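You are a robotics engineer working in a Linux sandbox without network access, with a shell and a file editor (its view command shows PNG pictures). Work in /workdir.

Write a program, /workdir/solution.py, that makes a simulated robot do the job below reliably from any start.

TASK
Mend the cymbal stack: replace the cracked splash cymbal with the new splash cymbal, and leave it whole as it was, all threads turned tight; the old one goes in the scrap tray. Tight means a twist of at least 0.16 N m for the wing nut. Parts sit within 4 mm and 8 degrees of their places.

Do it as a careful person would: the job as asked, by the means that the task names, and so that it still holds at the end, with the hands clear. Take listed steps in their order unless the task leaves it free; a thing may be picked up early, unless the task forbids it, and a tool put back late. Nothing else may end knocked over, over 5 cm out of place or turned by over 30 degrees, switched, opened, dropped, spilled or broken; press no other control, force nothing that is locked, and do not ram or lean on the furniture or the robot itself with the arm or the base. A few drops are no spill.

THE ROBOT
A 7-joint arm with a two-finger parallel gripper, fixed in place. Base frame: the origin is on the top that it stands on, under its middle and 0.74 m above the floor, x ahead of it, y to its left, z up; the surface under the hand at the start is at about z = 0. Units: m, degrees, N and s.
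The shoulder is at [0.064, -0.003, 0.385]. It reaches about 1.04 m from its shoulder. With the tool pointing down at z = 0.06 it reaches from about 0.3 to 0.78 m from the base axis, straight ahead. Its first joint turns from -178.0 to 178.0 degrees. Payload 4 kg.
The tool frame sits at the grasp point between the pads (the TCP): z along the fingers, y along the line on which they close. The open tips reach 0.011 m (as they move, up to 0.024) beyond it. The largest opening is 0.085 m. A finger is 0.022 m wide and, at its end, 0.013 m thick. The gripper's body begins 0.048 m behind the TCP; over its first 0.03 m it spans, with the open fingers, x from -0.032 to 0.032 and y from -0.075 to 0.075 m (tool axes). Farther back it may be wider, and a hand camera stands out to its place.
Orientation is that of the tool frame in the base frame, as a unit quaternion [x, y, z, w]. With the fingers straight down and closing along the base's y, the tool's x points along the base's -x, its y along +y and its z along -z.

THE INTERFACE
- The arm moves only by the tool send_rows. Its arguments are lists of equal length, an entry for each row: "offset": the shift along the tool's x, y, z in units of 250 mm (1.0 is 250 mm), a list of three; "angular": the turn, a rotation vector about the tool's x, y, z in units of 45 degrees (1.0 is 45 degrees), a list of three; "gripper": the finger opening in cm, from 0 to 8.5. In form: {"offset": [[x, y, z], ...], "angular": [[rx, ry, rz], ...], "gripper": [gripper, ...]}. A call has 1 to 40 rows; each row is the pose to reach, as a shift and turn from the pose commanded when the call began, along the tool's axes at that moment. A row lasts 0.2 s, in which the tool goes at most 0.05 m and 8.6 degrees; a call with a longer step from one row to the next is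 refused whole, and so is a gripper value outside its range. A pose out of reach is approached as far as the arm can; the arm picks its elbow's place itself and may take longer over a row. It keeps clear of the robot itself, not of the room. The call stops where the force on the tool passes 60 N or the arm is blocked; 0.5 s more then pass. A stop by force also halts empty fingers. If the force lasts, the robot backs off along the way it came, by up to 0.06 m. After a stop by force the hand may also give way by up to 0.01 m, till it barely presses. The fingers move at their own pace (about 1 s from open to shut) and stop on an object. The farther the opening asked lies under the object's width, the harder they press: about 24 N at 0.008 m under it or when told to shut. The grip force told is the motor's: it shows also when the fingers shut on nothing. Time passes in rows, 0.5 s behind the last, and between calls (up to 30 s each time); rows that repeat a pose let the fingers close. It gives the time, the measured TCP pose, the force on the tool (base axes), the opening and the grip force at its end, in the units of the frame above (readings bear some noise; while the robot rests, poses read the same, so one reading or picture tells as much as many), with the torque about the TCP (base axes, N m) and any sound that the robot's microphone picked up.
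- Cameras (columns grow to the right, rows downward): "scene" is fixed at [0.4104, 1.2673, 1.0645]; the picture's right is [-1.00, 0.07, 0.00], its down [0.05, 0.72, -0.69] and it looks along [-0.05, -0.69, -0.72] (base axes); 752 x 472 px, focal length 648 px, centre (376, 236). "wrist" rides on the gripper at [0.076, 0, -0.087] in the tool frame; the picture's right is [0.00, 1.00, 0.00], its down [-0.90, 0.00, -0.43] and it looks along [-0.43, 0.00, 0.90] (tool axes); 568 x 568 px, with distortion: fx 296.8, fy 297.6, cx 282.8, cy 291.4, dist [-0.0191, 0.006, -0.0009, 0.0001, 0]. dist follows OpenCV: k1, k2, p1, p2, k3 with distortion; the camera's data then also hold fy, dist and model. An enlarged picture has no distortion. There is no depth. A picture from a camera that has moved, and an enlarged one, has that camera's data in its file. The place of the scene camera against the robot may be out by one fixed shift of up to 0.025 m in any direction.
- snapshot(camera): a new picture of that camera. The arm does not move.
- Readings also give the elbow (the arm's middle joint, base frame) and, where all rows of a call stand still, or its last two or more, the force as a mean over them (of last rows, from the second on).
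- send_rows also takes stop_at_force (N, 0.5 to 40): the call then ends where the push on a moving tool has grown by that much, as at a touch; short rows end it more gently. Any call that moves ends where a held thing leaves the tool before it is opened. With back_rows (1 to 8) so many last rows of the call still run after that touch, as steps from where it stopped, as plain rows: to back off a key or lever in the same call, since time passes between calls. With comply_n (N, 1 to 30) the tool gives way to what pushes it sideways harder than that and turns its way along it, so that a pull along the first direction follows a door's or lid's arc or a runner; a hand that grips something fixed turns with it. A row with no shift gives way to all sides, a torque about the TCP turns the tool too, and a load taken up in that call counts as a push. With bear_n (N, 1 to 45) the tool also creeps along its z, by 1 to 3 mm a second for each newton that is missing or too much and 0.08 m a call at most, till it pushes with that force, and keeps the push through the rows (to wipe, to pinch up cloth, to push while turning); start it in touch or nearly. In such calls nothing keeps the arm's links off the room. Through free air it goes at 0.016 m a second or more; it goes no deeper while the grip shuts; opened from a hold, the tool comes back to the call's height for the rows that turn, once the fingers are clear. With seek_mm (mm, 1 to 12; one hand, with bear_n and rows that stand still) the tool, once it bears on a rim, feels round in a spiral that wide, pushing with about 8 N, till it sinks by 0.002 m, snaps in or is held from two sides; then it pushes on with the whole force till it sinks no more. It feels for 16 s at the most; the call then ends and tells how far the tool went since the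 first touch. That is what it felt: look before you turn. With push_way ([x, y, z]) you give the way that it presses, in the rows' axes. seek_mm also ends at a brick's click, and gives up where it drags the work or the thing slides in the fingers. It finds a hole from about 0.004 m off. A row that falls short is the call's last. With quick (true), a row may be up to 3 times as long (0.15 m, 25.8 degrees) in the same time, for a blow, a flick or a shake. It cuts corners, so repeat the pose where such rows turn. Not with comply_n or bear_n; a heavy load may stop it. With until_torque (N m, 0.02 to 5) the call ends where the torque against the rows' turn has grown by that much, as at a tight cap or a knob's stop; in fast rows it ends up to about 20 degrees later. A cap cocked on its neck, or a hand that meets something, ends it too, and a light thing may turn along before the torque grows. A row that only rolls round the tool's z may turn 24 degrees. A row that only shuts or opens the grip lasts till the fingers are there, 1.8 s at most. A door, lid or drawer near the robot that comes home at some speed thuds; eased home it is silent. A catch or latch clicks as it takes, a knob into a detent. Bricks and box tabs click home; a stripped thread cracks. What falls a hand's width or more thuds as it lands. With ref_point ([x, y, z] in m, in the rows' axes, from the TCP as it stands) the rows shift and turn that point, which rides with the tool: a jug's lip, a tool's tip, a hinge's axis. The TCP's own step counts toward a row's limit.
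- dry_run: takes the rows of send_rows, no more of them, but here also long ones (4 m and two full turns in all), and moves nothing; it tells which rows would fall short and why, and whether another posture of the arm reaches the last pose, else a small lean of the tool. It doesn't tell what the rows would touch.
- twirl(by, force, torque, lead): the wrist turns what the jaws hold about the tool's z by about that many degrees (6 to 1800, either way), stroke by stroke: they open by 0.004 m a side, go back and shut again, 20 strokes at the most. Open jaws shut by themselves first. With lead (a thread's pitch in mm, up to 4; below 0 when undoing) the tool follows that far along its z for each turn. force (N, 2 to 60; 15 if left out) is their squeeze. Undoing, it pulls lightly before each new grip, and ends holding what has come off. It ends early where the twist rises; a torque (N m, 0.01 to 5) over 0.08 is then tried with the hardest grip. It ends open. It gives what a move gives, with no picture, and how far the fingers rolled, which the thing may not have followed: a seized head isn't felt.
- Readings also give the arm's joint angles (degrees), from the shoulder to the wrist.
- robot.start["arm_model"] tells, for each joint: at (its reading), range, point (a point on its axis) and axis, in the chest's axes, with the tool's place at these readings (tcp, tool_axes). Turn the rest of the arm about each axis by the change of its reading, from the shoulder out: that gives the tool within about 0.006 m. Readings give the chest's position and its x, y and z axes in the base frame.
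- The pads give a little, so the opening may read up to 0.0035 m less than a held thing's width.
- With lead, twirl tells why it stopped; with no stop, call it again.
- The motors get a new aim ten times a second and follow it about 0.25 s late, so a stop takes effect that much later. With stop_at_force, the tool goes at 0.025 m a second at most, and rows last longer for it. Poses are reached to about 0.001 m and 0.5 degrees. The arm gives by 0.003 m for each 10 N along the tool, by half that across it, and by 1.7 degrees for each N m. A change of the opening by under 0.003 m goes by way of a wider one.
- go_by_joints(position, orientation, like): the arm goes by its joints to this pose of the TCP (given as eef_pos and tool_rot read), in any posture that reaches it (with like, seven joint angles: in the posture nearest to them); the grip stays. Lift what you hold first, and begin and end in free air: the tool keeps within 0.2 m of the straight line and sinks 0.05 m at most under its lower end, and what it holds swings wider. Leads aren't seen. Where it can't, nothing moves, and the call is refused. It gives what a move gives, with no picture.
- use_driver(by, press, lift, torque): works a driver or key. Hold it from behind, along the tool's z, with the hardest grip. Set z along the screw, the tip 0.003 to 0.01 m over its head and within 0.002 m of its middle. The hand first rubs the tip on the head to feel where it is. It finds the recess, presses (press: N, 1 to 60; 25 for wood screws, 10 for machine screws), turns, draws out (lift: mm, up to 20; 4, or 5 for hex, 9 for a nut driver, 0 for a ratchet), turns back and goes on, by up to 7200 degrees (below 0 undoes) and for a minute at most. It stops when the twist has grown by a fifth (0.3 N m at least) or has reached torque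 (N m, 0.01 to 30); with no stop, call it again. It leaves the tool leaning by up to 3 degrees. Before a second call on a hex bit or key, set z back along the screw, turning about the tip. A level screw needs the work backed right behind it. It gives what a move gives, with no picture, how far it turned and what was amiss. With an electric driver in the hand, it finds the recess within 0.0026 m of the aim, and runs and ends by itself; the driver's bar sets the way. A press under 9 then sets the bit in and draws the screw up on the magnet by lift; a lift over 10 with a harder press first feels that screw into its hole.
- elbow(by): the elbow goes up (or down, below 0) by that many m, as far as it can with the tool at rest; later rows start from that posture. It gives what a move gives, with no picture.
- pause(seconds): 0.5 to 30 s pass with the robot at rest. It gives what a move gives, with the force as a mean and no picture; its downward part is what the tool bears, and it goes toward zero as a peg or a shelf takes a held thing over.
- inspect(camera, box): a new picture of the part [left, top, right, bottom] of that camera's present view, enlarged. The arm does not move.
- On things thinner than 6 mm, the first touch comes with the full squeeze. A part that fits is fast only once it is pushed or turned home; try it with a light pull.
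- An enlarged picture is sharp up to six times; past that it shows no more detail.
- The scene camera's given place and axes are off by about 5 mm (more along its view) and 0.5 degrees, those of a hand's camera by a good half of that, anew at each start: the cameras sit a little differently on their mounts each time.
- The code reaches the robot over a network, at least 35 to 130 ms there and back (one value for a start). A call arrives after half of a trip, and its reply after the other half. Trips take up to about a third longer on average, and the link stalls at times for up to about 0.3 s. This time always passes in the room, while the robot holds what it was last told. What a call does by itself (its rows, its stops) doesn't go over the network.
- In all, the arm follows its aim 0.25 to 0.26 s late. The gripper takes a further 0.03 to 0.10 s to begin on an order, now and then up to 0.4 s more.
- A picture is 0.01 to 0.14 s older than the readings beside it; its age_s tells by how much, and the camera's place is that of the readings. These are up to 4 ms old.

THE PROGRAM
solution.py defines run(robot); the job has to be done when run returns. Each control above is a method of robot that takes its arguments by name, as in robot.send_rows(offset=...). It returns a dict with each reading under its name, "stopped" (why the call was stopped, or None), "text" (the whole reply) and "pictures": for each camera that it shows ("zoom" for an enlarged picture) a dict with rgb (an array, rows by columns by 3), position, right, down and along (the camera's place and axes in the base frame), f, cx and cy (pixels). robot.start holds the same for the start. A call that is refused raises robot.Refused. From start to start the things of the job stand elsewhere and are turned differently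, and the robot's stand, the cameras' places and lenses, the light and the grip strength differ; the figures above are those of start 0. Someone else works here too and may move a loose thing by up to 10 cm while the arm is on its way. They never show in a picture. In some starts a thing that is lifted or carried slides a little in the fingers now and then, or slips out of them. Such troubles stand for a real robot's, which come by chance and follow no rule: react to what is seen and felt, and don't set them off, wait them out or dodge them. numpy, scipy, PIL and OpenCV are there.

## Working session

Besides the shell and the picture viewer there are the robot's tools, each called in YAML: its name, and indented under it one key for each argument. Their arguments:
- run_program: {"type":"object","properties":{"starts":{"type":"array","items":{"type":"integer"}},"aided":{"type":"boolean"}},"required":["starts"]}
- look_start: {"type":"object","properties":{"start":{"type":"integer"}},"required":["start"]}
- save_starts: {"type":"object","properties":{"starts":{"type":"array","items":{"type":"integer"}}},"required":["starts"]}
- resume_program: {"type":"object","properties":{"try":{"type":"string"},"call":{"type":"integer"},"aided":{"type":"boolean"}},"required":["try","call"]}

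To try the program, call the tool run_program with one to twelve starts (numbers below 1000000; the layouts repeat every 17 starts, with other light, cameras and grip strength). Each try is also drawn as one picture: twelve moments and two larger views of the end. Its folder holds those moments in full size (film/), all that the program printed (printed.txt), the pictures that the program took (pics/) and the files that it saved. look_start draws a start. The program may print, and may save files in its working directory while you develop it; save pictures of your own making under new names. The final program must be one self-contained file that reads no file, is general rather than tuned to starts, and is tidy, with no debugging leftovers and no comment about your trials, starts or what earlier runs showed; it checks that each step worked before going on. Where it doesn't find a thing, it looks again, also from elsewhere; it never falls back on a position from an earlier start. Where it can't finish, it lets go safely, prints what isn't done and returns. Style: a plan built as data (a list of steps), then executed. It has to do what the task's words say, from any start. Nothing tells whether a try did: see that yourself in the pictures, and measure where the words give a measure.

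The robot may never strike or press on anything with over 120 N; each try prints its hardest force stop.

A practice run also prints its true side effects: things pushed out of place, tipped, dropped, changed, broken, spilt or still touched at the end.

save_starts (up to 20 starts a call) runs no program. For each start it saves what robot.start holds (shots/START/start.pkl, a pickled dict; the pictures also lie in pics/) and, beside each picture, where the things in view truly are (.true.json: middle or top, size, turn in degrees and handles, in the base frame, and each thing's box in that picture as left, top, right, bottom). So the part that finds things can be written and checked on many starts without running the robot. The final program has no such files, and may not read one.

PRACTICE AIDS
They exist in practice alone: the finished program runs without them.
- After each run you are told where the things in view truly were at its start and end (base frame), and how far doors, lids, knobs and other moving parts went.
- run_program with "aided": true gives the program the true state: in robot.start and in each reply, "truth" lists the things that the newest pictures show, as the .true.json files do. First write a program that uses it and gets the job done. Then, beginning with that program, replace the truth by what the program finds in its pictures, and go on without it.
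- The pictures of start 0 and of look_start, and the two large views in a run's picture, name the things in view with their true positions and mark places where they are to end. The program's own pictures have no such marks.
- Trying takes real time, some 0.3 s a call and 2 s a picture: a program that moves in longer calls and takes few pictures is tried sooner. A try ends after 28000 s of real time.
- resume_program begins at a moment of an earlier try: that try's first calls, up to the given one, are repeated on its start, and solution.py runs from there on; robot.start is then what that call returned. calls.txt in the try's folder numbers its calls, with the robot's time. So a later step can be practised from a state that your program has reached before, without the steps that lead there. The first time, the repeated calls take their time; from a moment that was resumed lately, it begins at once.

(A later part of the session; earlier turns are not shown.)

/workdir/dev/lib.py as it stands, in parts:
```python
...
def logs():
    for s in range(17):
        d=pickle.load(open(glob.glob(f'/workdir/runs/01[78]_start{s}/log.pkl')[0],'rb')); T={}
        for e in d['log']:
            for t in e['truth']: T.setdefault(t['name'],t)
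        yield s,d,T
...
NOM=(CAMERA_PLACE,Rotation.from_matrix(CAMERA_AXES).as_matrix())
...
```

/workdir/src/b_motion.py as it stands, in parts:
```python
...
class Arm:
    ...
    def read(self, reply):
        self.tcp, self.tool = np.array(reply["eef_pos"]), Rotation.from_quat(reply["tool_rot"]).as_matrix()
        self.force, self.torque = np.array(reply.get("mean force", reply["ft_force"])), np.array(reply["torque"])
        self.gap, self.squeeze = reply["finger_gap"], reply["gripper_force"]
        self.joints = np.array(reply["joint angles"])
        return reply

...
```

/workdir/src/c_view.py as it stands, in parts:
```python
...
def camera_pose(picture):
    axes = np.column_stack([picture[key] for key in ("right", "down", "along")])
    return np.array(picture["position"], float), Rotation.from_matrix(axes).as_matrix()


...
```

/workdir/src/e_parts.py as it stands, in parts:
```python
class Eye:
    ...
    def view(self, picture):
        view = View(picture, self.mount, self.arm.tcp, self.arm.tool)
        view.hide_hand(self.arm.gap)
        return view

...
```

```bash
cd /workdir && cat src/e_parts.py src/f_job.py dev/probe.py dev/build.sh
```

```text
class Eye:
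    """The robot's cameras."""

    def __init__(self, robot, arm):
        self.robot, self.arm = robot, arm
        picture = robot.start["pictures"]["wrist"]
        place, axes = camera_pose(picture)
        self.mount = arm.tool.T @ (place - arm.tcp), arm.tool.T @ axes
        self.whole = self.view(picture)

    def view(self, picture):
        view = View(picture, self.mount, self.arm.tcp, self.arm.tool)
        view.hide_hand(self.arm.gap)
        return view

    def room(self):
        picture = self.robot.snapshot(camera="scene")["pictures"]["scene"]
        return View(picture, camera_pose(picture))

    def look(self, point=None, radius=None):
        """A picture from the hand: the whole view, or an enlarged one of what lies round a point."""
        if point is None:
            return self.view(self.arm.read(self.robot.snapshot(camera="wrist"))["pictures"]["wrist"])
        self.whole.tcp, self.whole.tool = self.arm.tcp, self.arm.tool
        self.whole.remount(self.mount)
        size, middle = min(self.whole.clear.shape), self.whole.project(point)
        reach = np.abs(self.whole.project(circle(point, radius, self.whole.axes)) - middle).max()
        side = int(np.clip(2 * reach, size / 6, size))
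        left, top = np.clip(middle - side / 2, 0, size - side).astype(int).tolist()
        reply = self.robot.inspect(camera="wrist", box=[left, top, left + side, top + side])
        return self.view(self.arm.read(reply)["pictures"]["zoom"])


# ----------------------------------------------------------------------------------------------
# The parts

@dataclass(frozen=True)
class Part:
    """A part with a bore; its place is the middle of the bore's lower end."""
    name: str
    look: Round
    radius: float
    top: float
    seat: float


@dataclass(frozen=True)
class Knob(Part):
    """A part that is gripped from above, with the TCP so far over its place."""
    over: float
    opened: float
    shut: float
    width: float

    def spheres(self, hold):
        return np.array([[*(hold.bore + hold.axes[:, 2] * 0.012), self.radius]])


@dataclass(frozen=True)
class Dish(Part):
    """A cymbal: the height of its rim over its place, the pitch of pads that lie flat on its brim,
    how far past its middle it rocks, and how far the rim stays ahead of the TCP in a pinch."""
    rim: float
    brim: float
    pivot: float
    lead: float
    width: float = 0.002

    def rocked(self, place, heading, tilt):
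        """The near point of the rim when that is lifted till the cymbal tilts so much."""
        arm = complex(self.radius + self.pivot, self.rim) * np.exp(1j * math.radians(tilt))
        return place + ahead(heading) * (self.pivot - arm.real) + UP * arm.imag

    def spheres(self, hold):
        rim = circle(hold.bore + self.rim * hold.axes[:, 2], self.radius - 0.003, hold.axes, 20)
        brim = circle(hold.bore + self.rim * 0.6 * hold.axes[:, 2], self.radius * 0.6, hold.axes, 10)
        return np.vstack([np.c_[rim, [0.005] * 20], np.c_[brim, [0.008] * 10], [*hold.bore, 0.02]])


NUT = Knob("wing nut", NUT_LOOK, WING_RADIUS, NUT_HEIGHT, NUT_SEAT, over=0.027, opened=0.036, shut=0.0, width=0.022)
FELT = Knob("middle felt", FELT_LOOK, FELT_RADIUS, FELT_HEIGHT, FELT_SEAT, over=0.025, opened=0.052, shut=0.03, width=0.037)
CHIME = Dish("chime", CHIME_LOOK, CHIME_RADIUS, CHIME_HEIGHT, CHIME_SEAT, rim=0.0193, brim=16.0, pivot=CHIME_FOOT, lead=0.005)
OLD = Dish("cracked splash", OLD_LOOK, SPLASH_RADIUS, SHEET, SPLASH_SEAT, rim=-0.01475, brim=-9.6, pivot=0.018, lead=-0.005)
NEW = dataclasses.replace(OLD, name="new splash", look=NEW_LOOK)


@dataclass
class Hold:
    """A part in the fingers: its bore and its axes in tool axes, and which way up the hand is."""
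    part: Part
    bore: np.ndarray
    axes: np.ndarray
    side: int = 1


@dataclass(frozen=True)
class Pinch:
    """The hand at the rim of a cymbal that stands at a place."""
    dish: Dish
    place: np.ndarray
    heading: float
    pitch: float
    side: int
    lead: float

    @property
    def axes(self):
        return facing(self.heading, self.pitch, self.side)

    @property
    def tilt(self):
        """The cymbal's tilt when its brim lies flat between the pads."""
        return self.pitch - self.dish.brim

    def row(self, tilt, opening, slack=0.0, back=0.0, up=0.0):
        """The row that has the lower pad at the rim, or by slack under it, as far as the table allows."""
        _, across, forward = (self.axes * [1, self.side, 1]).T
        place = (self.dish.rocked(self.place, self.heading, tilt) - self.lead * forward
                 + (max(opening - SHEET, 0) / 2 - slack) * across - back * ahead(self.heading))
        lowest = TIP_REACH * -forward[2] + (opening / 2 + 0.011) * across[2] + 0.0008
        return at(place, max(place[2], lowest) + up), self.axes, opening

    def poses(self):
        rows = [self.row(0, 0.022, back=0.055, up=0.065), self.row(0, 0.022, back=0.045), self.row(0, 0.022),
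                self.row(self.tilt, 0.0, up=0.07)]
        return [row[:2] for row in rows]

    def hold(self):
        tcp = self.row(self.tilt, 0.0)[0]
        axes = turn(np.cross(UP, ahead(self.heading)) * self.tilt)
        pivot = self.dish.pivot * ahead(self.heading)
        return Hold(self.dish, self.axes.T @ (self.place + pivot - axes @ pivot - tcp), self.axes.T @ axes, self.side)


def spiral(step, rings):
    """Level offsets on a honeycomb, from the middle outward."""
    spots = [step * (i * ahead(0) + j * ahead(60)) for i, j in itertools.product(range(-rings, rings + 1), repeat=2)
             if abs(i + j) <= rings]
    return sorted(spots, key=lambda spot: (round(np.linalg.norm(spot) / step, 1), heading_of(spot)))


# ----------------------------------------------------------------------------------------------
# The job

class Job:
    """The steps of the job, with what is known of where each part is."""

    def __init__(self, robot):
        self.robot = robot
        self.room = Room()
        self.planner = Planner(Chain(robot.start), self.room)
        self.arm = Arm(robot, self.planner)
        self.eye = Eye(robot, self.arm)
        self.where = {NUT: "rod", CHIME: "rod", FELT: "rod", OLD: "rod", NEW: "holder"}
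        self.places = {}
        self.rod = self.hold = None
        self.wings = self.stroke = self.wound = 0.0

    # Looking

    def look_down(self, place, height, radius=None, headings=range(0, 360, 30)):
        """A picture from so high above a place, with the fingers out of the way."""
        def station(heading):
            axes = facing(heading)
            return Station([(place + height * UP + 0.12 * height * axes[:, 0] - axes @ self.eye.mount[0], axes)], heading)
        self.arm.go([station(heading) for heading in headings])
        return self.eye.look() if radius is None else self.eye.look(place, radius)

    def note(self, part, place):
        self.places[part] = place
        self.room.note(part.name, place, part.radius, max(place[2] + part.top, HOLDER_TOP * (self.where[part] == "holder")))

    def note_tray(self, sighting):
        if sighting.score < 0.45:
            raise Trouble("the scrap tray is not to be seen")
        self.room.tray = sighting.place[:2], sighting.heading

    def lookouts(self):
        """Places over which the stack may be in view, the most likely first."""
        start, scene = at(self.arm.tcp, 0.0), self.eye.room()
        guesses = sorted((STACK_LOOK.spot(view, start, 0.45) for view in (self.eye.whole, scene)), key=lambda guess: -guess.score)
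        tray = spot_tray([scene], start)
        middle = (start + tray.place) / 2 if tray.score > 0.3 else start
        places = [guess.place for guess in guesses if guess.score > 0.3] + [middle]
        places += [turn(UP * angle) @ middle for angle in (15, -15, 30, -30)]
        return [place * np.clip(np.linalg.norm(place), 0.42, 0.6) / np.linalg.norm(place) for place in places]

    def survey(self):
        lookouts = self.lookouts()
        self.arm.move(at(self.arm.tcp, max(self.arm.tcp[2], 0.43)), opening=0.085)
        for place in lookouts:
            first = self.look_down(place, 0.53, headings=[heading_of(place), heading_of(place) + 180])
            stack = STACK_LOOK.spot(first, place, 0.35)
            if stack.score > 0.6:
                break
        else:
            raise Trouble("the cymbal stack is not to be seen")
        self.rod = stack.place
        self.room.note("stack", self.rod, SPLASH_RADIUS + 0.002, NUT_SEAT + NUT_HEIGHT)
        heading = heading_of(first.tool[:, 1])
        views = [first] if apart(place, self.rod) < 0.06 else [first, self.look_down(self.rod, 0.53, headings=[heading])]
        views.append(self.look_down(self.rod, 0.53, headings=[heading + 180]))
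        for view in views:
            view.hide(np.vstack([circle(at(self.rod, z), SPLASH_RADIUS + 0.006, count=24) for z in (0.085, 0.115)]))
        self.room.chart(*map_table(views, self.rod))
        self.note_tray(spot_tray(views, self.rod))
        new = max((NEW_LOOK.spot(view, self.rod, 0.45, HOLDER_SEAT, [(self.rod, 0.1)]) for view in views), key=lambda new: new.score)
        if new.score < 0.6:
            raise Trouble("the new splash is not to be seen")
        self.note(NEW, new.place)

    def measure(self):
        """Finds the rod and the hand camera's true mount from close pictures of the stack."""
        chime, heading = at(self.rod, CHIME_SEAT + CHIME_HEIGHT), heading_of(self.arm.tool[:, 1])
        rounds = []
        for swing, sense in itertools.product((0, 30, -30), (1, -1)):
            shots = [(0, [0.04, 0, 0.13]), (90, [0.05, 0.045, 0.09]), (180, [0.05, -0.045, 0.09]), (180, [0.01, 0, 0.065])]
            rounds.append(Station([(chime - facing(heading + swing + sense * angle) @ seen, facing(heading + swing + sense * angle))
                                   for angle, seen in shots]))
        views = []
        for pose in self.arm.go(rounds).poses:
            self.arm.move(*pose, rest=1)
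            views.append(self.eye.look(chime - 0.02 * UP, 0.075))
        self.eye.mount, rod, agreement = calibrate(views, self.eye.mount, self.rod)
        if agreement < 0.45:
            raise Trouble("the pictures of the stack do not agree")
        self.rod = rod
        self.wings = self.find_wings(views)

    def find_wings(self, views):
        sightings = [NUT_LOOK.spot(view, self.rod, 0.002, NUT_SEAT) for view in views]
        mean = sum(sighting.score ** 2 * np.exp(2j * math.radians(sighting.heading)) for sighting in sightings)
        return math.degrees(np.angle(mean)) / 2

    def locate(self, part):
        """Looks for a loose part where it was left, then all round."""
        base = HOLDER_SEAT if self.where[part] == "holder" else 0.0
        last = at(self.places[part], base)
        for shift, heading in [(0.0, 0), (0.0, 180)] + [(0.13, heading) for heading in range(0, 360, 90)]:
            near = last + shift * ahead(heading)
            try:
                view = self.look_down(near, 0.34, 0.125 + part.radius, range(heading - 90, heading + 91, 30) if shift or heading else range(0, 360, 30))
            except Trouble:
                continue
            taken = [(self.rod, 0.06)] + [(place, other.radius) for other, place in self.places.items() if other is not part and place is not None]
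            sighting = part.look.spot(view, near, 0.125, base, taken)
            if sighting.score > (0.35 if part is NUT else 0.5):
                self.note(part, part.look.refine(view, sighting.place))
                return sighting
        raise Trouble(f"the {part.name} is not to be seen")

    def confirm(self, part):
        """A last close look before the fingers go down to a loose part."""
        place = self.places[part]
        view = self.eye.look(place + part.top * UP / 2, part.radius + 0.02)
        sighting = part.look.spot(view, place, 0.006, place[2])
        if sighting.score < 0.25:
            raise Trouble(f"the {part.name} is no longer where it was")
        return dataclasses.replace(sighting, place=part.look.refine(view, sighting.place))

    # Holding

    def took(self, hold):
        self.hold, self.where[hold.part] = hold, "hand"
        self.planner.load = hold.part.spheres(hold)
        self.places.pop(hold.part, None)
        self.room.things.pop(hold.part.name, None)

    def left(self, where):
        self.where[self.hold.part] = where
        self.hold, self.planner.load = None, np.zeros((0, 4))

    def holds(self, part):
        return self.arm.squeeze > 5 and 0.0012 < self.arm.gap and abs(self.arm.gap - part.width) < 0.005

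    def shut_on(self, part):
        self.arm.grip(part.shut)
        if not self.holds(part):
            self.arm.grip(0.062)
            self.arm.shift(0.05 * UP)
            raise Trouble(f"the fingers missed the {part.name}")

    def bore(self):
        return self.arm.tcp + self.arm.tool @ self.hold.bore

    def sink(self, height, step, force=3.0):
        """Lowers the held part till its bore is at that height; False where it touched on the way."""
        return self.arm.shift((height - self.bore()[2]) * UP, step=step, stop_at_force=force)

    def lift(self, height):
        self.arm.shift(max(height - self.bore()[2], 0.0) * UP, step=0.01)
        if not self.holds(self.hold.part):
            raise Slipped(f"the {self.hold.part.name} is not in the fingers")

    # Taking

    def take_knob(self, part):
        if self.where[part] == "rod":
            place, headings = at(self.rod, part.seat), range(0, 360, 30)
        else:
            sighting = self.locate(part)
            place = self.places[part]
            headings = (sighting.heading + 90, sighting.heading - 90) if part is NUT else range(0, 360, 30)
        self.arm.move(self.arm.place, opening=part.opened)
        grip = place + part.over * UP
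        stations = [Station([(grip + rise * UP, facing(heading)) for rise in (0.065, 0.0)]) for heading in headings]
        self.arm.go(stations, ignore=(part.name, "stack" if self.where[part] == "rod" else ""))
        if self.where[part] != "rod":
            place = self.confirm(part).place
            grip = place + part.over * UP
        self.arm.move(grip + 0.03 * UP)
        if not self.arm.move(grip, step=0.004, stop_at_force=4):
            self.arm.move(grip + 0.065 * UP)
            raise Trouble(f"the fingers touched something on the way to the {part.name}")
        self.arm.settle(grip)
        self.shut_on(part)
        self.took(Hold(part, self.arm.tool.T @ (place - self.arm.tcp) * [1, 0, 1], self.arm.tool.T))
        self.lift(place[2] + 0.075)

    def pinches(self, dish, place, pitch, lead, sides=(1, -1)):
        radial = heading_of(place)
        return [Pinch(dish, place, radial + swing, pitch, side, lead) for swing in range(-120, 121, 10) for side in sides]

    def take_dish(self, dish):
        where = self.where[dish]
        if where != "rod":
            self.locate(dish)
        place = at(self.rod, dish.seat) if where == "rod" else self.places[dish]
< truncated lines 329-377 >
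....pinches(CHIME, spot, 40.0, CHIME.lead, sides)[2::2]]

    def reserve(self):
        """Keeps the best place on the table, and the way to it, free for the chime."""
        for station in self.planner.rank(self.chime_stations((1,)), self.arm.joints)[:1]:
            self.room.note("reserved", station.way.place - 0.04 * ahead(station.way.heading), 0.1, 0.02)

    def park(self):
        part = self.hold.part
        if part is CHIME:
            self.room.things.pop("reserved", None)
            stations = self.chime_stations((self.hold.side,))
        else:
            stations = [Station([(spot + (part.over + rise) * UP, facing(heading)) for rise in (0.06, 0.0)], cost=cost)
                        for spot, cost in self.free_spots(part.radius)[:30] for heading in range(0, 360, 45)]
        station = self.arm.go(stations, ignore=(), level=self.level())
        self.sink(0.016, 0.02, 6)
        if self.sink(-0.006, 0.002) or self.bore()[2] > 0.006 + (0.008 if part is CHIME else 0):
            self.lift(0.07)
            raise Trouble(f"the {part.name} did not come down on the table")
        place = station.way.place if part is CHIME else at(self.bore(), 0.0)
        self.left("table")
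        if part is CHIME:
            self.leave_rim(station.way)
        else:
            self.arm.grip(part.opened)
            self.arm.shift(0.065 * UP)
        self.note(part, place)

    def level(self):
        """The tool direction that has to stay upright while the part is carried."""
        return self.hold.axes[:, 2] if self.hold.part is CHIME else None

    def scrap(self):
        centre, hold = at(self.room.tray[0], TRAY_FLOOR), self.hold
        stations = []
        for heading in range(0, 360, 10):
            axes = facing(heading, 22.0, hold.side)
            normal = axes @ hold.axes[:, 2]
            downhill = ahead(heading) * normal[2] - UP * (normal @ ahead(heading))
            far_edge = axes @ hold.bore + OLD.rim * normal + SPLASH_RADIUS * downhill
            tcp = centre + (SPLASH_RADIUS - 0.003) * ahead(heading) - far_edge
            stations.append(Station([(tcp - 0.1 * downhill + 0.02 * UP, axes), (tcp + 0.012 * UP, axes), (tcp, axes),
                                     (at(tcp - 0.07 * ahead(heading), 0.08), axes)], heading))
        station = self.arm.go(stations, ignore=("tray",))
        self.arm.move(*station.poses[1], step=0.015, stop_at_force=4)
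        self.arm.move(station.poses[2][0] - 0.006 * UP, step=0.002, stop_at_force=2)
        self.left("tray")
        back, touch = -ahead(station.way), self.arm.place
        self.arm.grip(0.016)
        for place in (touch + 0.012 * back - 0.012 * UP, at(touch + 0.03 * back, 0.062), at(touch + 0.06 * back, 0.062)):
            self.arm.move(place, step=0.004, stop_at_force=5)
        self.arm.move(at(touch + 0.09 * back, 0.15))

    def thread(self):
        """Lowers the held part over the rod, feeling round for its bore."""
        part = self.hold.part
        depth = ROD_TOP - (0.004 if part is NUT else 0.009)
        for offset in spiral(0.002 if isinstance(part, Dish) else 0.0016, 2):
            self.arm.settle(at(self.rod + offset, ROD_TOP + 0.004), self.hold.bore)
            if self.sink(depth, 0.001) or (part is NUT and self.bore()[2] < depth + 0.001):
                return
            self.lift(ROD_TOP + 0.004)
        self.lift(0.2)
        raise Trouble(f"the {part.name} does not go over the rod")

    def stack(self):
        hold, part = self.hold, self.hold.part
        seat = at(self.rod, part.seat)
        if isinstance(part, Dish):
            stations = [Station(pinch.poses()[::-1], pinch) for pinch in self.pinches(part, seat, max(part.brim, -3.0), part.lead, (hold.side,))]
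            for station in stations:
                station.poses[0] = at(self.rod, 0.205) - station.way.axes @ hold.bore, station.way.axes
        else:
            stations = [Station([(at(self.rod, z + part.over), facing(heading)) for z in (0.19, part.seat)]) for heading in range(0, 360, 30)]
        station = self.arm.go(stations, ignore=("stack",), level=self.level())
        self.thread()
        if not self.sink(part.seat + 0.006, 0.004) or self.sink(part.seat - 0.004, 0.001):
            self.lift(0.205)
            raise Trouble(f"the {part.name} does not seat")
        self.left("rod")
        if isinstance(part, Dish):
            self.leave_rim(station.way)
        else:
            self.arm.grip(part.opened)
            self.arm.move(at(self.rod, 0.22))

    # The nut

    def at_nut(self, height, heading):
        return at(self.rod, height + NUT.over), facing(heading)

    def wind(self, by, angle=23.0, **options):
        """Turns the nut by so many degrees along its thread (above 0 undoes it); False where that was cut short."""
        rows = self.arm.line(self.arm.place + THREAD_PITCH * by / 360 * UP, turn(UP * by) @ self.arm.axes, angle=angle)
        place, heading = self.arm.place, heading_of(self.arm.axes[:, 1])
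        done = self.arm.send(rows, **options)
        self.wound += abs(by) if done else abs((heading_of(self.arm.tool[:, 1]) - heading - by / 2 + 180) % 360 - 180 + by / 2)
        if not done:
            self.arm.place, self.arm.axes = at(place, self.arm.place[2]), facing(heading_of(self.arm.tool[:, 1]))
        return done

    def grip_anew(self, sense):
        """Lets go of the nut, turns back by half a turn and grips it again."""
        self.arm.move(self.arm.place, opening=0.062)
        self.arm.send([(self.arm.place, turn(UP * -sense * 22.5 * k) @ self.arm.axes, 0.062) for k in range(1, 9)])
        self.wound -= 180
        self.shut_on(NUT)

    def nut_is_fast(self):
        """Tries the nut with a light pull."""
        place = self.arm.place
        self.arm.move(place, rest=3)
        rest, fast = self.arm.force[2], False
        for rise in (0.0015, 0.003, 0.0045):
            self.arm.move(place + rise * UP, rest=3)
            fast = self.arm.force[2] - rest < -2.5
            if fast:
                break
        self.arm.move(place)
        return fast

    def unscrew(self):
        stations = []
        for heading, done in itertools.product((self.wings + 90, self.wings - 90), range(0, 101, 20)):
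            headings = (heading, heading + 90 - done / 2, heading + 180 - done, heading + 90 - done, heading - done)
            stations.append(Station([self.at_nut(0.19, heading)] + [self.at_nut(NUT_SEAT, h) for h in headings], done, done / 200))
        self.arm.move(self.arm.place, opening=NUT.opened)
        station = self.arm.go(stations, ignore=("stack",))
        grip = station.poses[1][0]
        self.arm.move(grip + 0.028 * UP)
        if not self.arm.move(grip, step=0.004, stop_at_force=4):
            self.arm.move(*station.poses[0])
            raise Trouble("the fingers touched the nut from above")
        self.arm.settle(grip)
        self.shut_on(NUT)
        self.wound = station.way
        self.wind(50, angle=8.0)
        strokes = round(2 * (THREAD_TOP - NUT_SEAT) / THREAD_PITCH)
        for stroke in range(2 * strokes):
            self.wind(180 - self.wound)
            if stroke >= strokes - 2 and not self.nut_is_fast():
                break
            self.grip_anew(1)
        else:
            raise Trouble("the nut does not come off")
        self.took(Hold(NUT, self.arm.tool.T @ (at(self.rod, self.arm.tcp[2] - NUT.over) - self.arm.tcp) * [1, 0, 1], self.arm.tool.T))
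        self.lift(0.19)

    def twist(self, samples=4):
        """The torque about the rod, as a mean."""
        return np.mean([self.arm.read(self.robot.pause(seconds=0.5))["torque"][2] for _ in range(samples)])

    def screw_on(self):
        stations = [Station([self.at_nut(0.19, heading)] + [self.at_nut(NUT_SEAT, heading - angle) for angle in (0, 90, 180)])
                    for heading in range(0, 360, 15)]
        self.arm.go(stations, ignore=("stack",))
        self.tare = self.twist()
        self.thread()
        self.sink(THREAD_TOP - 0.004, 0.001, 4)
        self.left("rod")
        self.wound = 0.0
        self.arm.settle(at(self.rod, self.arm.tcp[2]))
        for _ in range(6):
            self.wind(self.wound - 180, angle=15.0, bear_n=4)
            self.arm.place = at(self.arm.place, self.arm.tcp[2])
            fast = self.nut_is_fast()
            self.grip_anew(-1)
            if fast:
                return
        raise Trouble("the nut does not take the thread")

    def tighten(self):
        for _ in range(20):
            near = self.arm.tcp[2] - NUT.over < NUT_SEAT + 0.002
            if not self.wind(self.wound - 180, angle=10.0 if near else 23.0, until_torque=0.1) and self.twist(2) - self.tare > 0.05:
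                break
            if self.wound > 170:
                self.grip_anew(-1)
        for _ in range(25):
            if self.twist() - self.tare > 1.45 * TIGHT:
                break
            if self.wound > 174:
                self.grip_anew(-1)
            self.wind(-5)
        else:
            raise Trouble("the nut does not get tight")
        self.arm.grip(0.062)
        self.arm.move(at(self.rod, 0.24))

    # Steps

    def bring(self, part, goal):
        if self.where[part] == goal:
            return
        if self.hold is None:
            if part is NUT and self.where[part] == "rod":
                self.unscrew()
            else:
                (self.take_dish if isinstance(part, Dish) else self.take_knob)(part)
        {"table": self.park, "tray": self.scrap, "rod": self.screw_on if part is NUT else self.stack}[goal]()

    def check(self):
        view = self.look_down(at(self.rod, NUT_SEAT), 0.25, 0.09)
        if STACK_LOOK.spot(view, self.rod, 0.004).score < 0.6:
            raise Trouble("the stack does not look whole")


PLAN = [
    ("find the stack, the new splash and the tray", Job.survey),
    ("measure the stack", Job.measure),
    ("keep a place free for the chime", Job.reserve),
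    ("unscrew the wing nut and set it down", Job.bring, NUT, "table"),
    ("take off the chime with the top felt", Job.bring, CHIME, "table"),
    ("take off the middle felt", Job.bring, FELT, "table"),
    ("put the cracked splash in the scrap tray", Job.bring, OLD, "tray"),
    ("put the new splash on the rod", Job.bring, NEW, "rod"),
    ("put the middle felt back", Job.bring, FELT, "rod"),
    ("put the chime back with the top felt", Job.bring, CHIME, "rod"),
    ("start the wing nut on its thread", Job.bring, NUT, "rod"),
    ("turn the wing nut tight", Job.tighten),
    ("check the stack", Job.check),
]


def run(robot):
    job = Job(robot)
    for number, (title, step, *arguments) in enumerate(PLAN):
        for _ in range(3):
            try:
                step(job, *arguments)
                break
            except Trouble as trouble:
                print(f"{title}: {trouble}")
                if isinstance(trouble, Slipped):
                    return
        else:
            print("Not done: " + "; ".join(entry[0] for entry in PLAN[number:]))
            return


# ---- development probe ----
import json as _json, sys as _sys, time as _time, traceback as _tb
_run = run
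class _Spy:
    def __init__(s, robot):
        s._r = robot; s.start = robot.start; s.Refused = robot.Refused; s.n = 0; s.f = open('trace.txt', 'w'); s.meta = []; s.t = 0; s.truth = {}
    def __getattr__(s, name):
        fn = getattr(s._r, name)
        def call(**kw):
            fr = _sys._getframe(1); who = []; job = None
            while fr:
                if fr.f_code.co_name not in ('send', 'call', 'run', '<listcomp>', '<genexpr>', 'bring', 'travel') and fr.f_globals is globals(): who.append(fr.f_code.co_name)
                if isinstance(fr.f_locals.get('self'), Job): job = fr.f_locals['self']
                fr = fr.f_back
            who = '>'.join(who[::-1])
            try: o = fn(**kw)
            except s.Refused as e:
                s.f.write(f'REFUSED {who} {name} {e}\n'); s.f.flush(); raise
            s.n += 1; s.t = o['time']
            R = Rotation.from_quat(o['tool_rot']).as_matrix()
            ex = [l[:110] for l in o['text'].split('\n') if l and not l.startswith(('time', 'eef_pos', 'tool_rot', 'ft_force', 'torque', 'finger_gap', 'gripper_force', 'joint angles', 'elbow', 'chest', 'joints allow', 'truth', 'mean force'))]
            F = o.get('mean force', o['ft_force'])
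            line = f"{s.n} {o['time']:.0f} {who} {np.round(np.array(o['eef_pos'])*1e3,1).tolist()} h{heading_of(R[:,1]):.0f} F{np.round(F,1).tolist()} T{o['torque'][2]} g{o['finger_gap']*1e3:.1f}/{o['gripper_force']:.0f}"
            if name == 'go_by_joints': line += f" q{np.round(o['joint angles']).astype(int).tolist()} dq{np.abs(np.array(o['joint angles'])-kw['like']).max():.0f}"
            if o.get('pictures'):
                pic = list(o['pictures'].values())[0]
                tr = o.get('truth') or []
                s.meta.append(dict(n=s.n, who=who, cam=list(o['pictures'])[0], tcp=o['eef_pos'], rot=o['tool_rot'], gap=o['finger_gap'], truth=tr, f=pic['f'], cx=pic['cx'],
                                   mount=[m.tolist() for m in job.eye.mount] if job and hasattr(job, 'eye') else None, rod=None if job is None or getattr(job, 'rod', None) is None else job.rod.tolist(),
                                   hold=None if job is None or getattr(job, 'hold', None) is None else [job.hold.part.name, job.hold.bore.tolist(), job.hold.axes.tolist(), job.hold.side]))
                _json.dump(s.meta, open('meta.json', 'w'))
                line += ' PIC' + str(len(s.meta) - 1) + ' ' + ' '.join(f"{t['name'].split()[-1 if 'spl' not in t['name'] else 0]}{np.round(np.array(t.get('centre',t.get('top')))*1e3).astype(int).tolist()}/{t.get('tilt')}" for t in tr if any(k in t['name'] for k in ('splash', 'felt', 'chime', 'nut')))
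            s.f.write(line + ' ' + ' | '.join(ex) + '\n'); s.f.flush()
            return o
        return call
def run(robot):
    spy = _Spy(robot)
    _spot = Round.spot
    def spot(self, *a, **k):
        r = _spot(self, *a, **k); spy.f.write(f'   spot r{self.rims[0][0]*1e3:.0f} {np.round(r.place*1e3,1).tolist()} {r.score:.2f} {r.heading}\n'); return r
    Round.spot = spot
    _go = Arm.go
    def go(self, *a, **k):
        t = _time.process_time(); r = _go(self, *a, **k); spy.f.write(f'   go cost {r.cost:.1f} of {len(a[0])} cpu {_time.process_time()-t:.1f}\n'); return r
    Arm.go = go
    _init = Trouble.__init__
    def init(self, *a): _init(self, *a); spy.f.write(f'   TROUBLE {a}\n')
    Trouble.__init__ = init
    try: _run(spy)
    except Exception: print(_tb.format_exc()[-900:]); spy.f.write(_tb.format_exc())
    spy.f.close()
#!/bin/bash
cd /workdir
if [ "$1" = final ]; then cat src/[a-y]_*.py > solution.py; else cat src/[a-y]_*.py dev/probe.py > solution.py; fi
python3 -m pyflakes solution.py 2>/dev/null; python3 -c "import ast;ast.parse(open('solution.py').read())"; wc -l solution.py
```

```bash
cd /workdir && sed -n 180,250p src/f_job.py; cat dev/lib.py; ls runs | tail -5
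```

```text
        radial = heading_of(place)
        return [Pinch(dish, place, radial + swing, pitch, side, lead) for swing in range(-120, 121, 10) for side in sides]

    def take_dish(self, dish):
        where = self.where[dish]
        if where != "rod":
            self.locate(dish)
        place = at(self.rod, dish.seat) if where == "rod" else self.places[dish]
        pitch = {"rod": max(dish.brim, -3.0), "holder": 3.0, "table": 40.0}[where]
        pinches = self.pinches(dish, place, pitch, 0.009 if where == "table" else dish.lead)
        self.arm.move(self.arm.place, opening=0.022)
        pinch = self.arm.go([Station(pinch.poses(), pinch) for pinch in pinches], ignore=("stack" if where == "rod" else dish.name,)).way
        if where != "rod":
            self.confirm(dish)
        ready = pinch.row(0, 0.022, slack=0.003, back=0.033)
        self.arm.move(*pinch.row(0, 0.022, slack=0.003, back=0.045, up=0.012))
        arrived = self.arm.move(*ready, step=0.004, stop_at_force=4)
        if arrived:
            self.arm.settle(ready[0])
            play = self.arm.place - ready[0]
            arrived = self.arm.move(pinch.row(0, 0.022, slack=0.003)[0] + play, step=0.004, stop_at_force=3)
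        if not arrived:
            self.arm.move(*pinch.row(0, 0.022, back=0.05, up=0.004))
            self.arm.shift(0.06 * UP)
            raise Trouble(f"the fingers touched something on the way to the {dish.name}")
        rows = [pinch.row(tilt, 0.022) for tilt in np.linspace(0, pinch.tilt, int(pinch.tilt / 2.5) + 2)]
        rows += [pinch.row(pinch.tilt, opening) for opening in (0.017, 0.012, 0.012, 0.007, 0.0, 0.0, 0.0)]
        self.arm.send([(place + play, axes, opening) for place, axes, opening in rows])
        if not self.holds(dish):
            self.leave_rim(pinch)
            raise Trouble(f"the fingers missed the {dish.name}")
        self.took(pinch.hold())
        self.lift(0.205 if where == "rod" else place[2] + 0.07)

    # Putting down

    def leave_rim(self, pinch):
        """Lets a pinched cymbal rock down on what it touches, and draws the fingers out."""
        play = self.arm.place - pinch.row(pinch.tilt, 0.0)[0]
        rows = [pinch.row(pinch.tilt, 0.013)] * 2
        rows += [pinch.row(tilt, 0.013) for tilt in np.linspace(pinch.tilt, 0, int(pinch.tilt / 2.5) + 2)]
        opening = 0.013 if pinch.place[2] < 0.01 else 0.022
        rows += [pinch.row(0, opening, slack=0.004, back=back) for back in (0, 0, 0.005, 0.01, 0.015, 0.02, 0.03, 0.045)]
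        self.arm.send([(place + play, axes, opening) for place, axes, opening in rows])
        self.arm.move(pinch.row(0, opening, back=0.055, up=0.065)[0])

    def free_spots(self, radius):
        """Places on the bare table round the stack, each with a cost that grows as it gets cramped or far."""
        cells = grid(self.rod, 0.3, 0.025).reshape(-1, 2)
        spots = np.c_[cells, np.full(len(cells), 0.01)]
        room = np.minimum(self.room.lookup(self.room.table_margin, spots), self.room.distance(spots)) - radius
        cost = (np.maximum(0.07 - room, 0) / 0.03) ** 2 + (np.linalg.norm(cells - self.rod[:2], axis=1) / 0.25) ** 2
        return [(at(cells[i], 0.0), cost[i]) for i in np.argsort(cost)[:70] if room[i] > 0.012]

    def chime_stations(self, sides):
        return [Station(pinch.poses()[::-1], pinch, cost) for spot, cost in self.free_spots(CHIME_RADIUS)
                for pinch in self.pinches(CHIME, spot, 40.0, CHIME.lead, sides)[2::2]]

    def reserve(self):
        """Keeps the best place on the table, and the way to it, free for the chime."""
        for station in self.planner.rank(self.chime_stations((1,)), self.arm.joints)[:1]:
            self.room.note("reserved", station.way.place - 0.04 * ahead(station.way.heading), 0.1, 0.02)

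    def park(self):
        part = self.hold.part
        if part is CHIME:
            self.room.things.pop("reserved", None)
            stations = self.chime_stations((self.hold.side,))
        else:
            stations = [Station([(spot + (part.over + rise) * UP, facing(heading)) for rise in (0.06, 0.0)], cost=cost)
                        for spot, cost in self.free_spots(part.radius)[:30] for heading in range(0, 360, 45)]
import glob,pickle,sys,os,time
src=''.join(open(f).read() for f in sorted(glob.glob('/workdir/src/[a-y]_*.py')))
exec(compile(src,'sol','exec'))
np.set_printoptions(precision=2,suppress=True,linewidth=200)
def logs():
    for s in range(17):
        d=pickle.load(open(glob.glob(f'/workdir/runs/01[78]_start{s}/log.pkl')[0],'rb')); T={}
        for e in d['log']:
            for t in e['truth']: T.setdefault(t['name'],t)
        yield s,d,T
CAMERA_PLACE=np.array([0.076,0,-0.087]); CAMERA_AXES=np.array([[0.0, -0.9029, -0.4299], [1.0, 0.0, 0.0], [0.0, -0.4299, 0.9029]])
NOM=(CAMERA_PLACE,Rotation.from_matrix(CAMERA_AXES).as_matrix())
def mkview(e,mount=NOM):
    v=View(e['pic'],mount,e['tcp'],e['tool']); v.hide_hand(e['gap']); return v
def tile(ims,n,path='/workdir/v/m.png',labels=None):
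    ims=[np.ascontiguousarray(np.clip(m,0,255).astype(np.uint8)[...,::-1]) for m in ims]
    H=max(m.shape[0] for m in ims); W=max(m.shape[1] for m in ims)
    ims=[np.pad(m,((0,H-m.shape[0]),(0,W-m.shape[1]),(0,0))) for m in ims]
    for i,m in enumerate(ims): cv2.putText(m,str(labels[i] if labels else i),(3,14),0,0.5,(0,0,255),1)
    while len(ims)%n: ims.append(np.zeros_like(ims[0]))
    cv2.imwrite(path,np.vstack([np.hstack(ims[i:i+n]) for i in range(0,len(ims),n)]))
def dots(im,px,col=(0,255,0)):
    for p in np.round(px).astype(int).reshape(-1,2):
        if 0<=p[0]<im.shape[1] and 0<=p[1]<im.shape[0]: im[max(p[1]-1,0):p[1]+1,max(p[0]-1,0):p[0]+1]=col
import json
def loadpic(path):
    d=json.load(open(path.replace('.png','.json'))); d['rgb']=cv2.imread(path)[...,::-1].copy(); return d
def fileview(path,gap,mount=NOM):
    pic=loadpic(path); p,A=camera_pose(pic); tool=A@NOM[1].T
    v=View(pic,mount,p-tool@NOM[0],tool); v.hide_hand(gap); return v
018_start12
018_start13
018_start14
018_start15
018_start16
```

```bash
cd /workdir && bash dev/build.sh
```

```text
1382 solution.py
```

run_program:
  starts: [0,8,3,5]
  aided: true

```text
start 0: the program ran to its end; ended at 0 s after 1 calls; force stops 0; side effects: none; picture: runs/019_start0/film.png
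truly, at the start (base frame, m): cymbal stand middle [0.361, 0.389, 0.075], turned -135.0 degrees; new splash cymbal middle [0.248, 0.198, 0.074], turned -150.0 degrees; cup chime middle [0.361, 0.389, 0.131], turned -135.0 degrees; cymbal felt middle [0.361, 0.389, 0.129], turned -135.0 degrees; wing nut middle [0.361, 0.389, 0.147], turned -135.0 degrees; cracked splash cymbal middle [0.361, 0.389, 0.101], turned -135.0 degrees; scrap tray top [0.601, 0.491, 0.004], turned -138.0 degrees; cymbal holder middle [0.248, 0.198, 0.046], turned -150.0 degrees
truly, at the end (base frame, m): cymbal stand middle [0.361, 0.389, 0.075], turned -135.0 degrees; new splash cymbal middle [0.248, 0.198, 0.074], turned -150.0 degrees; cup chime middle [0.361, 0.389, 0.131], turned -135.0 degrees; cymbal felt middle [0.361, 0.389, 0.129], turned -135.0 degrees; wing nut middle [0.361, 0.389, 0.147], turned -135.0 degrees; cracked splash cymbal middle [0.361, 0.389, 0.101], turned -135.0 degrees; scrap tray top [0.601, 0.491, 0.004], turned -138.0 degrees; cymbal holder middle [0.248, 0.198, 0.046], turned -150.0 degrees
Traceback (most recent call last):
  File "solution.py", line 1380, in run
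    try: _run(spy)
         ~~~~^^^^^
  File "solution.py", line 1321, in run
    step(job, *arguments)
    ~~~~^^^^^^^^^^^^^^^^^
  File "solution.py", line 903, in survey
    lookouts = self.lookouts()
  File "solution.py", line 894, in lookouts
    start, scene = at(self.arm.tcp, 0.0), self.eye.room()
                                          ~~~~~~~~~~~~~^^
  File "solution.py", line 731, in room
    picture = self.robot.snapshot(camera="scene")["pictures"]["scene"]
              ~~~~~~~~~~~~~~~~~~~^^^^^^^^^^^^^^^^
  File "solution.py", line 1350, in call
    s.n += 1; s.t = o['time']
                    ~^^^^^^^^
KeyError: 'time'

start 8: the program ran to its end; ended at 0 s after 1 calls; force stops 0; side effects: none; picture: runs/019_start8/film.png
truly, at the start (base frame, m): cymbal stand middle [0.53, 0.02, 0.075], turned 180.0 degrees; new splash cymbal middle [0.309, 0.043, 0.074], turned -178.0 degrees; cup chime middle [0.53, 0.02, 0.131], turned -180.0 degrees; cymbal felt middle [0.53, 0.02, 0.129], turned 180.0 degrees; wing nut middle [0.53, 0.02, 0.147], turned 180.0 degrees; cracked splash cymbal middle [0.53, 0.02, 0.101], turned -180.0 degrees; scrap tray top [0.785, -0.118, 0.004], turned -176.0 degrees; cymbal holder middle [0.309, 0.043, 0.046], turned -178.0 degrees; cymbal leaflet middle [0.298, -0.225, 0.133], turned 180.0 degrees
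truly, at the end (base frame, m): cymbal stand middle [0.53, 0.02, 0.075], turned 180.0 degrees; new splash cymbal middle [0.309, 0.043, 0.074], turned -178.0 degrees; cup chime middle [0.53, 0.02, 0.131], turned -180.0 degrees; cymbal felt middle [0.53, 0.02, 0.129], turned 180.0 degrees; wing nut middle [0.53, 0.02, 0.147], turned 180.0 degrees; cracked splash cymbal middle [0.53, 0.02, 0.101], turned -180.0 degrees; scrap tray top [0.785, -0.118, 0.004], turned -176.0 degrees; cymbal holder middle [0.309, 0.043, 0.046], turned -178.0 degrees; cymbal leaflet middle [0.298, -0.225, 0.133], turned 180.0 degrees
Traceback (most recent call last):
  File "solution.py", line 1380, in run
    try: _run(spy)
         ~~~~^^^^^
  File "solution.py", line 1321, in run
    step(job, *arguments)
    ~~~~^^^^^^^^^^^^^^^^^
  File "solution.py", line 903, in survey
    lookouts = self.lookouts()
  File "solution.py", line 894, in lookouts
    start, scene = at(self.arm.tcp, 0.0), self.eye.room()
                                          ~~~~~~~~~~~~~^^
  File "solution.py", line 731, in room
    picture = self.robot.snapshot(camera="scene")["pictures"]["scene"]
              ~~~~~~~~~~~~~~~~~~~^^^^^^^^^^^^^^^^
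  File "solution.py", line 1350, in call
    s.n += 1; s.t = o['time']
                    ~^^^^^^^^
KeyError: 'time'

start 3: the program ran to its end; ended at 0 s after 1 calls; force stops 0; side effects: none; picture: runs/019_start3/film.png
truly, at the start (base frame, m): cymbal stand middle [0.361, 0.389, 0.075], turned -135.0 degrees; new splash cymbal middle [0.265, 0.222, 0.074], turned -123.0 degrees; cymbal felt middle [0.361, 0.389, 0.115], turned -135.0 degrees; cup chime middle [0.361, 0.389, 0.131], turned -135.0 degrees; cymbal felt middle [0.361, 0.389, 0.129], turned -135.0 degrees; wing nut middle [0.361, 0.389, 0.147], turned -135.0 degrees; cracked splash cymbal middle [0.361, 0.389, 0.101], turned -135.0 degrees; scrap tray top [0.631, 0.5, 0.004], turned -145.0 degrees
truly, at the end (base frame, m): cymbal stand middle [0.361, 0.389, 0.075], turned -135.0 degrees; new splash cymbal middle [0.265, 0.222, 0.074], turned -123.0 degrees; cymbal felt middle [0.361, 0.389, 0.115], turned -135.0 degrees; cup chime middle [0.361, 0.389, 0.131], turned -135.0 degrees; cymbal felt middle [0.361, 0.389, 0.129], turned -135.0 degrees; wing nut middle [0.361, 0.389, 0.147], turned -135.0 degrees; cracked splash cymbal middle [0.361, 0.389, 0.101], turned -135.0 degrees; scrap tray top [0.631, 0.5, 0.004], turned -145.0 degrees
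Traceback (most recent call last):
  File "solution.py", line 1380, in run
    try: _run(spy)
         ~~~~^^^^^
  File "solution.py", line 1321, in run
    step(job, *arguments)
    ~~~~^^^^^^^^^^^^^^^^^
  File "solution.py", line 903, in survey
    lookouts = self.lookouts()
  File "solution.py", line 894, in lookouts
    start, scene = at(self.arm.tcp, 0.0), self.eye.room()
                                          ~~~~~~~~~~~~~^^
  File "solution.py", line 731, in room
    picture = self.robot.snapshot(camera="scene")["pictures"]["scene"]
              ~~~~~~~~~~~~~~~~~~~^^^^^^^^^^^^^^^^
  File "solution.py", line 1350, in call
    s.n += 1; s.t = o['time']
                    ~^^^^^^^^
KeyError: 'time'

start 5: the program ran to its end; ended at 0 s after 1 calls; force stops 0; side effects: none; picture: runs/019_start5/film.png
truly, at the start (base frame, m): cymbal stand middle [0.396, 0.353, 0.075], turned -135.0 degrees; new splash cymbal middle [0.297, 0.186, 0.074], turned -153.0 degrees; cymbal felt middle [0.396, 0.353, 0.115], turned -135.0 degrees; cup chime middle [0.396, 0.353, 0.131], turned -135.0 degrees; cymbal felt middle [0.396, 0.353, 0.129], turned -135.0 degrees; wing nut middle [0.396, 0.353, 0.147], turned -135.0 degrees; cracked splash cymbal middle [0.396, 0.353, 0.101], turned -135.0 degrees; scrap tray top [0.63, 0.449, 0.004], turned -135.0 degrees
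truly, at the end (base frame, m): cymbal stand middle [0.396, 0.353, 0.075], turned -135.0 degrees; new splash cymbal middle [0.297, 0.186, 0.074], turned -153.0 degrees; cymbal felt middle [0.396, 0.353, 0.115], turned -135.0 degrees; cup chime middle [0.396, 0.353, 0.131], turned -135.0 degrees; cymbal felt middle [0.396, 0.353, 0.129], turned -135.0 degrees; wing nut middle [0.396, 0.353, 0.147], turned -135.0 degrees; cracked splash cymbal middle [0.396, 0.353, 0.101], turned -135.0 degrees; scrap tray top [0.63, 0.449, 0.004], turned -135.0 degrees
Traceback (most recent call last):
  File "solution.py", line 1380, in run
    try: _run(spy)
         ~~~~^^^^^
  File "solution.py", line 1321, in run
    step(job, *arguments)
    ~~~~^^^^^^^^^^^^^^^^^
  File "solution.py", line 903, in survey
    lookouts = self.lookouts()
  File "solution.py", line 894, in lookouts
    start, scene = at(self.arm.tcp, 0.0), self.eye.room()
                                          ~~~~~~~~~~~~~^^
  File "solution.py", line 731, in room
    picture = self.robot.snapshot(camera="scene")["pictures"]["scene"]
              ~~~~~~~~~~~~~~~~~~~^^^^^^^^^^^^^^^^
  File "solution.py", line 1350, in call
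    s.n += 1; s.t = o['time']
                    ~^^^^^^^^
KeyError: 'time'
```

```bash
cd /workdir && ls dev; cat > dev/t_keys.py <<'E'
exec(open('/workdir/dev/lib.py').read())
for s,d,T in logs():
    if s>3: break
    print(d.keys(), d['log'][0].keys())
    st=d['start'] if 'start' in d else None
    rows=[]
    for e in d['log']:
        if e['pic'].get('dist') is None and 0: continue
        p,A=camera_pose(e['pic'])
        rows.append(np.r_[(p-(e['tcp']+e['tool']@NOM[0]))*1e3, Rotation.from_matrix(e['tool'].T@A@NOM[1].T).as_rotvec(degrees=True)])
    print(np.array(rows))
E
python3 dev/t_keys.py; cat runs/017_start0/calls.txt | head -20
```

```text
base.py
build.sh
collect.py
lib.py
mont.py
mounts.pkl
ortho.py
probe.py
t1.py
t2.py
t3.py
t4.py
t5.py
t6.py
t7.py
t8.py
dict_keys(['log', 'start']) dict_keys(['tag', 'pic', 'tcp', 'tool', 'gap', 'truth'])
[[ 0.17  0.76 -0.33  0.12 -0.01 -0.08]
 [-0.08  1.36 -0.34  0.05 -0.07 -0.04]
 [ 0.47  0.38 -0.49 -0.13 -0.08 -0.06]
 [ 0.08  0.66 -0.18 -0.02  0.01 -0.03]
 [-0.14  1.02 -0.34  0.04  0.02 -0.03]
 [ 0.39  1.13 -0.34  0.11 -0.03 -0.13]
 [ 0.31  0.82  0.06 -0.06  0.03 -0.07]
 [ 0.29  1.35 -0.4   0.07 -0.11 -0.01]
 [ 0.31  0.38 -0.09 -0.08 -0.06 -0.07]]
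dict_keys(['log', 'start']) dict_keys(['tag', 'pic', 'tcp', 'tool', 'gap', 'truth'])
[[ 0.36  1.87 -0.02  0.17 -0.05  0.04]
 [ 0.91  1.6  -0.04  0.05 -0.21 -0.  ]
 [ 0.24  0.86 -0.46  0.01  0.03  0.05]
 [ 0.35  1.25 -0.2   0.08 -0.06 -0.01]
 [ 0.52  1.49  0.06  0.11 -0.06  0.12]
 [ 0.83  1.42 -0.56  0.02 -0.12  0.03]
 [ 0.29  0.82 -0.12  0.02  0.04  0.04]
 [ 0.98  0.74 -0.24 -0.04 -0.03  0.04]
 [ 0.56  0.6  -0.04 -0.09  0.06  0.06]]
dict_keys(['log', 'start']) dict_keys(['tag', 'pic', 'tcp', 'tool', 'gap', 'truth'])
[[ 0.84  0.04 -0.1   0.05 -0.01  0.08]
 [ 1.22  0.55 -0.19  0.06 -0.15 -0.03]
 [ 1.5   0.28 -0.17 -0.06  0.02 -0.03]
 [ 0.91  0.13 -0.12  0.06  0.02  0.05]
 [ 1.13  0.07 -0.34  0.08  0.01  0.06]
 [ 0.95  0.32 -0.2   0.06  0.   -0.01]
 [ 1.38 -0.06 -0.24  0.07 -0.04  0.01]
 [ 1.47  0.74 -0.19  0.06 -0.07  0.05]
 [ 1.81  0.31 -0.49 -0.08 -0.   -0.04]]
dict_keys(['log', 'start']) dict_keys(['tag', 'pic', 'tcp', 'tool', 'gap', 'truth'])
[[-0.47 -1.61 -0.24  0.08 -0.03  0.08]
 [-0.46 -0.77  0.1   0.11 -0.11  0.02]
 [ 0.39 -1.31 -0.36 -0.08  0.04  0.  ]
 [-0.56 -1.31 -0.12  0.02  0.08  0.07]
 [-0.09 -1.42 -0.2   0.01  0.1   0.02]
 [-0.35 -1.26 -0.24  0.04 -0.08  0.03]
 [ 0.04 -1.59 -0.43 -0.12 -0.02  0.03]
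 [-0.37 -1.05 -0.4  -0.06 -0.09 -0.02]
 [ 0.29 -1.67  0.02  0.    0.04 -0.07]]
1 0.8 s send_rows
2 3.6 s go_by_joints
3 3.7 s snapshot
4 8.5 s go_by_joints
5 8.6 s snapshot
6 18.1 s go_by_joints
7 18.2 s snapshot
8 31.5 s go_by_joints
9 31.6 s snapshot
10 33.8 s go_by_joints
11 33.8 s inspect
12 37.9 s go_by_joints
13 38.0 s inspect
14 48.1 s go_by_joints
15 48.2 s inspect
16 56.1 s go_by_joints
17 56.2 s inspect
18 57.4 s go_by_joints
19 63.2 s go_by_joints
20 63.3 s inspect
```

```bash
cd /workdir && python3 - <<'E'
import re
p='src/e_parts.py'; s=open(p).read()
s=s.replace('''self.view(self.arm.read(self.robot.snapshot(camera="wrist"))["pictures"]["wrist"])''','''self.view(self.robot.snapshot(camera="wrist")["pictures"]["wrist"])''')
s=s.replace('''return self.view(self.arm.read(reply)["pictures"]["zoom"])''','''return self.view(reply["pictures"]["zoom"])''')
open(p,'w').write(s)
p='dev/probe.py'; s=open(p).read()
s=s.replace('''            s.n += 1; s.t = o['time']
''','''            s.n += 1; o0 = o
            if 'time' not in o: o = dict(s.last, pictures=o.get('pictures'), truth=o.get('truth'), text='')
            s.last = o; s.t = o['time']
''').replace("            return o\n        return call","            return o0\n        return call").replace("s.truth = {}","s.truth = {}; s.last = robot.start")
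s=s.replace("if o.get('pictures'):","if o.get('pictures') and name in ('snapshot', 'inspect'):")
open(p,'w').write(s)
p='src/f_job.py'; s=open(p).read()
s=s.replace("self.wings = self.stroke = self.wound = 0.0","self.wings = self.tare = self.wound = 0.0")
open(p,'w').write(s)
E
bash dev/build.sh; grep -n "send_rows" -A3 runs/017_start0/calls.txt | head -5; ls runs/017_start0 runs/017_start0/pics | head -40
```

```text
1384 solution.py
1:1 0.8 s send_rows
2-2 3.6 s go_by_joints
3-3 3.7 s snapshot
4-4 8.5 s go_by_joints
runs/017_start0:
calls.txt
film
film.png
log.pkl
pics
printed.txt
solution.py

runs/017_start0/pics:
000_scene.json
000_scene.png
000_wrist.json
000_wrist.png
003_wrist.json
003_wrist.png
006_wrist.json
006_wrist.png
009_wrist.json
009_wrist.png
012_wrist.json
012_wrist.png
014_zoom.json
014_zoom.png
017_zoom.json
017_zoom.png
020_zoom.json
020_zoom.png
023_zoom.json
023_zoom.png
027_zoom.json
027_zoom.png
```

run_program:
  starts: [0,8]
  aided: true

```text
start 0: the program ran to its end; ended at 266 s after 132 calls; force stops 0; side effects: stack splash old is still touched; picture: runs/020_start0/film.png
truly, at the start (base frame, m): cymbal stand middle [0.361, 0.389, 0.075], turned -135.0 degrees; new splash cymbal middle [0.248, 0.198, 0.074], turned -150.0 degrees; cup chime middle [0.361, 0.389, 0.131], turned -135.0 degrees; cymbal felt middle [0.361, 0.389, 0.129], turned -135.0 degrees; wing nut middle [0.361, 0.389, 0.147], turned -135.0 degrees; cracked splash cymbal middle [0.361, 0.389, 0.101], turned -135.0 degrees; scrap tray top [0.601, 0.491, 0.004], turned -138.0 degrees; cymbal holder middle [0.248, 0.198, 0.046], turned -150.0 degrees
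truly, at the end (base frame, m): cymbal stand middle [0.361, 0.389, 0.075], turned -135.0 degrees; cymbal felt middle [0.36, 0.389, 0.101], turned -135.0 degrees; new splash cymbal middle [0.248, 0.198, 0.074], turned -150.0 degrees; cymbal felt middle [0.611, 0.263, 0.006], turned -119.0 degrees; cup chime middle [0.186, 0.338, 0.01], turned -149.0 degrees; cymbal felt middle [0.188, 0.337, 0.008], turned -149.0 degrees; wing nut middle [0.51, 0.289, 0.012], turned -113.0 degrees; cracked splash cymbal middle [0.36, 0.388, 0.199], turned -135.0 degrees; scrap tray top [0.601, 0.491, 0.004], turned -138.0 degrees; cymbal holder middle [0.248, 0.198, 0.046], turned -150.0 degrees; scrap tray middle [0.601, 0.491, 0.013], turned -138.0 degrees; cymbal leaflet middle [0.339, 0.0, 0.133], turned -135.0 degrees
put the cracked splash in the scrap tray: no clear way for the arm
put the cracked splash in the scrap tray: no clear way for the arm
put the cracked splash in the scrap tray: no clear way for the arm
Not done: put the cracked splash in the scrap tray; put the new splash on the rod; put the middle felt back; put the chime back with the top felt; start the wing nut on its thread; turn the wing nut tight; check the stack

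start 8: the program ran to its end; ended at 319 s after 156 calls; force stops 0; side effects: stack splash is still touched; picture: runs/020_start8/film.png
truly, at the start (base frame, m): cymbal stand middle [0.53, 0.02, 0.075], turned 180.0 degrees; new splash cymbal middle [0.309, 0.043, 0.074], turned -178.0 degrees; cup chime middle [0.53, 0.02, 0.131], turned -180.0 degrees; cymbal felt middle [0.53, 0.02, 0.129], turned 180.0 degrees; wing nut middle [0.53, 0.02, 0.147], turned 180.0 degrees; cracked splash cymbal middle [0.53, 0.02, 0.101], turned -180.0 degrees; scrap tray top [0.785, -0.118, 0.004], turned -176.0 degrees; cymbal holder middle [0.309, 0.043, 0.046], turned -178.0 degrees; cymbal leaflet middle [0.298, -0.225, 0.133], turned 180.0 degrees
truly, at the end (base frame, m): cymbal stand middle [0.53, 0.02, 0.075], turned -180.0 degrees; new splash cymbal middle [0.309, 0.044, 0.144], turned -177.0 degrees; cymbal felt middle [0.605, -0.255, 0.006], turned 122.0 degrees; cymbal holder middle [0.309, 0.043, 0.046], turned -178.0 degrees; cymbal leaflet middle [0.298, -0.225, 0.133], turned 180.0 degrees
put the new splash on the rod: no clear way for the arm
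put the new splash on the rod: no clear way for the arm
put the new splash on the rod: no clear way for the arm
Not done: put the new splash on the rod; put the middle felt back; put the chime back with the top felt; start the wing nut on its thread; turn the wing nut tight; check the stack
```

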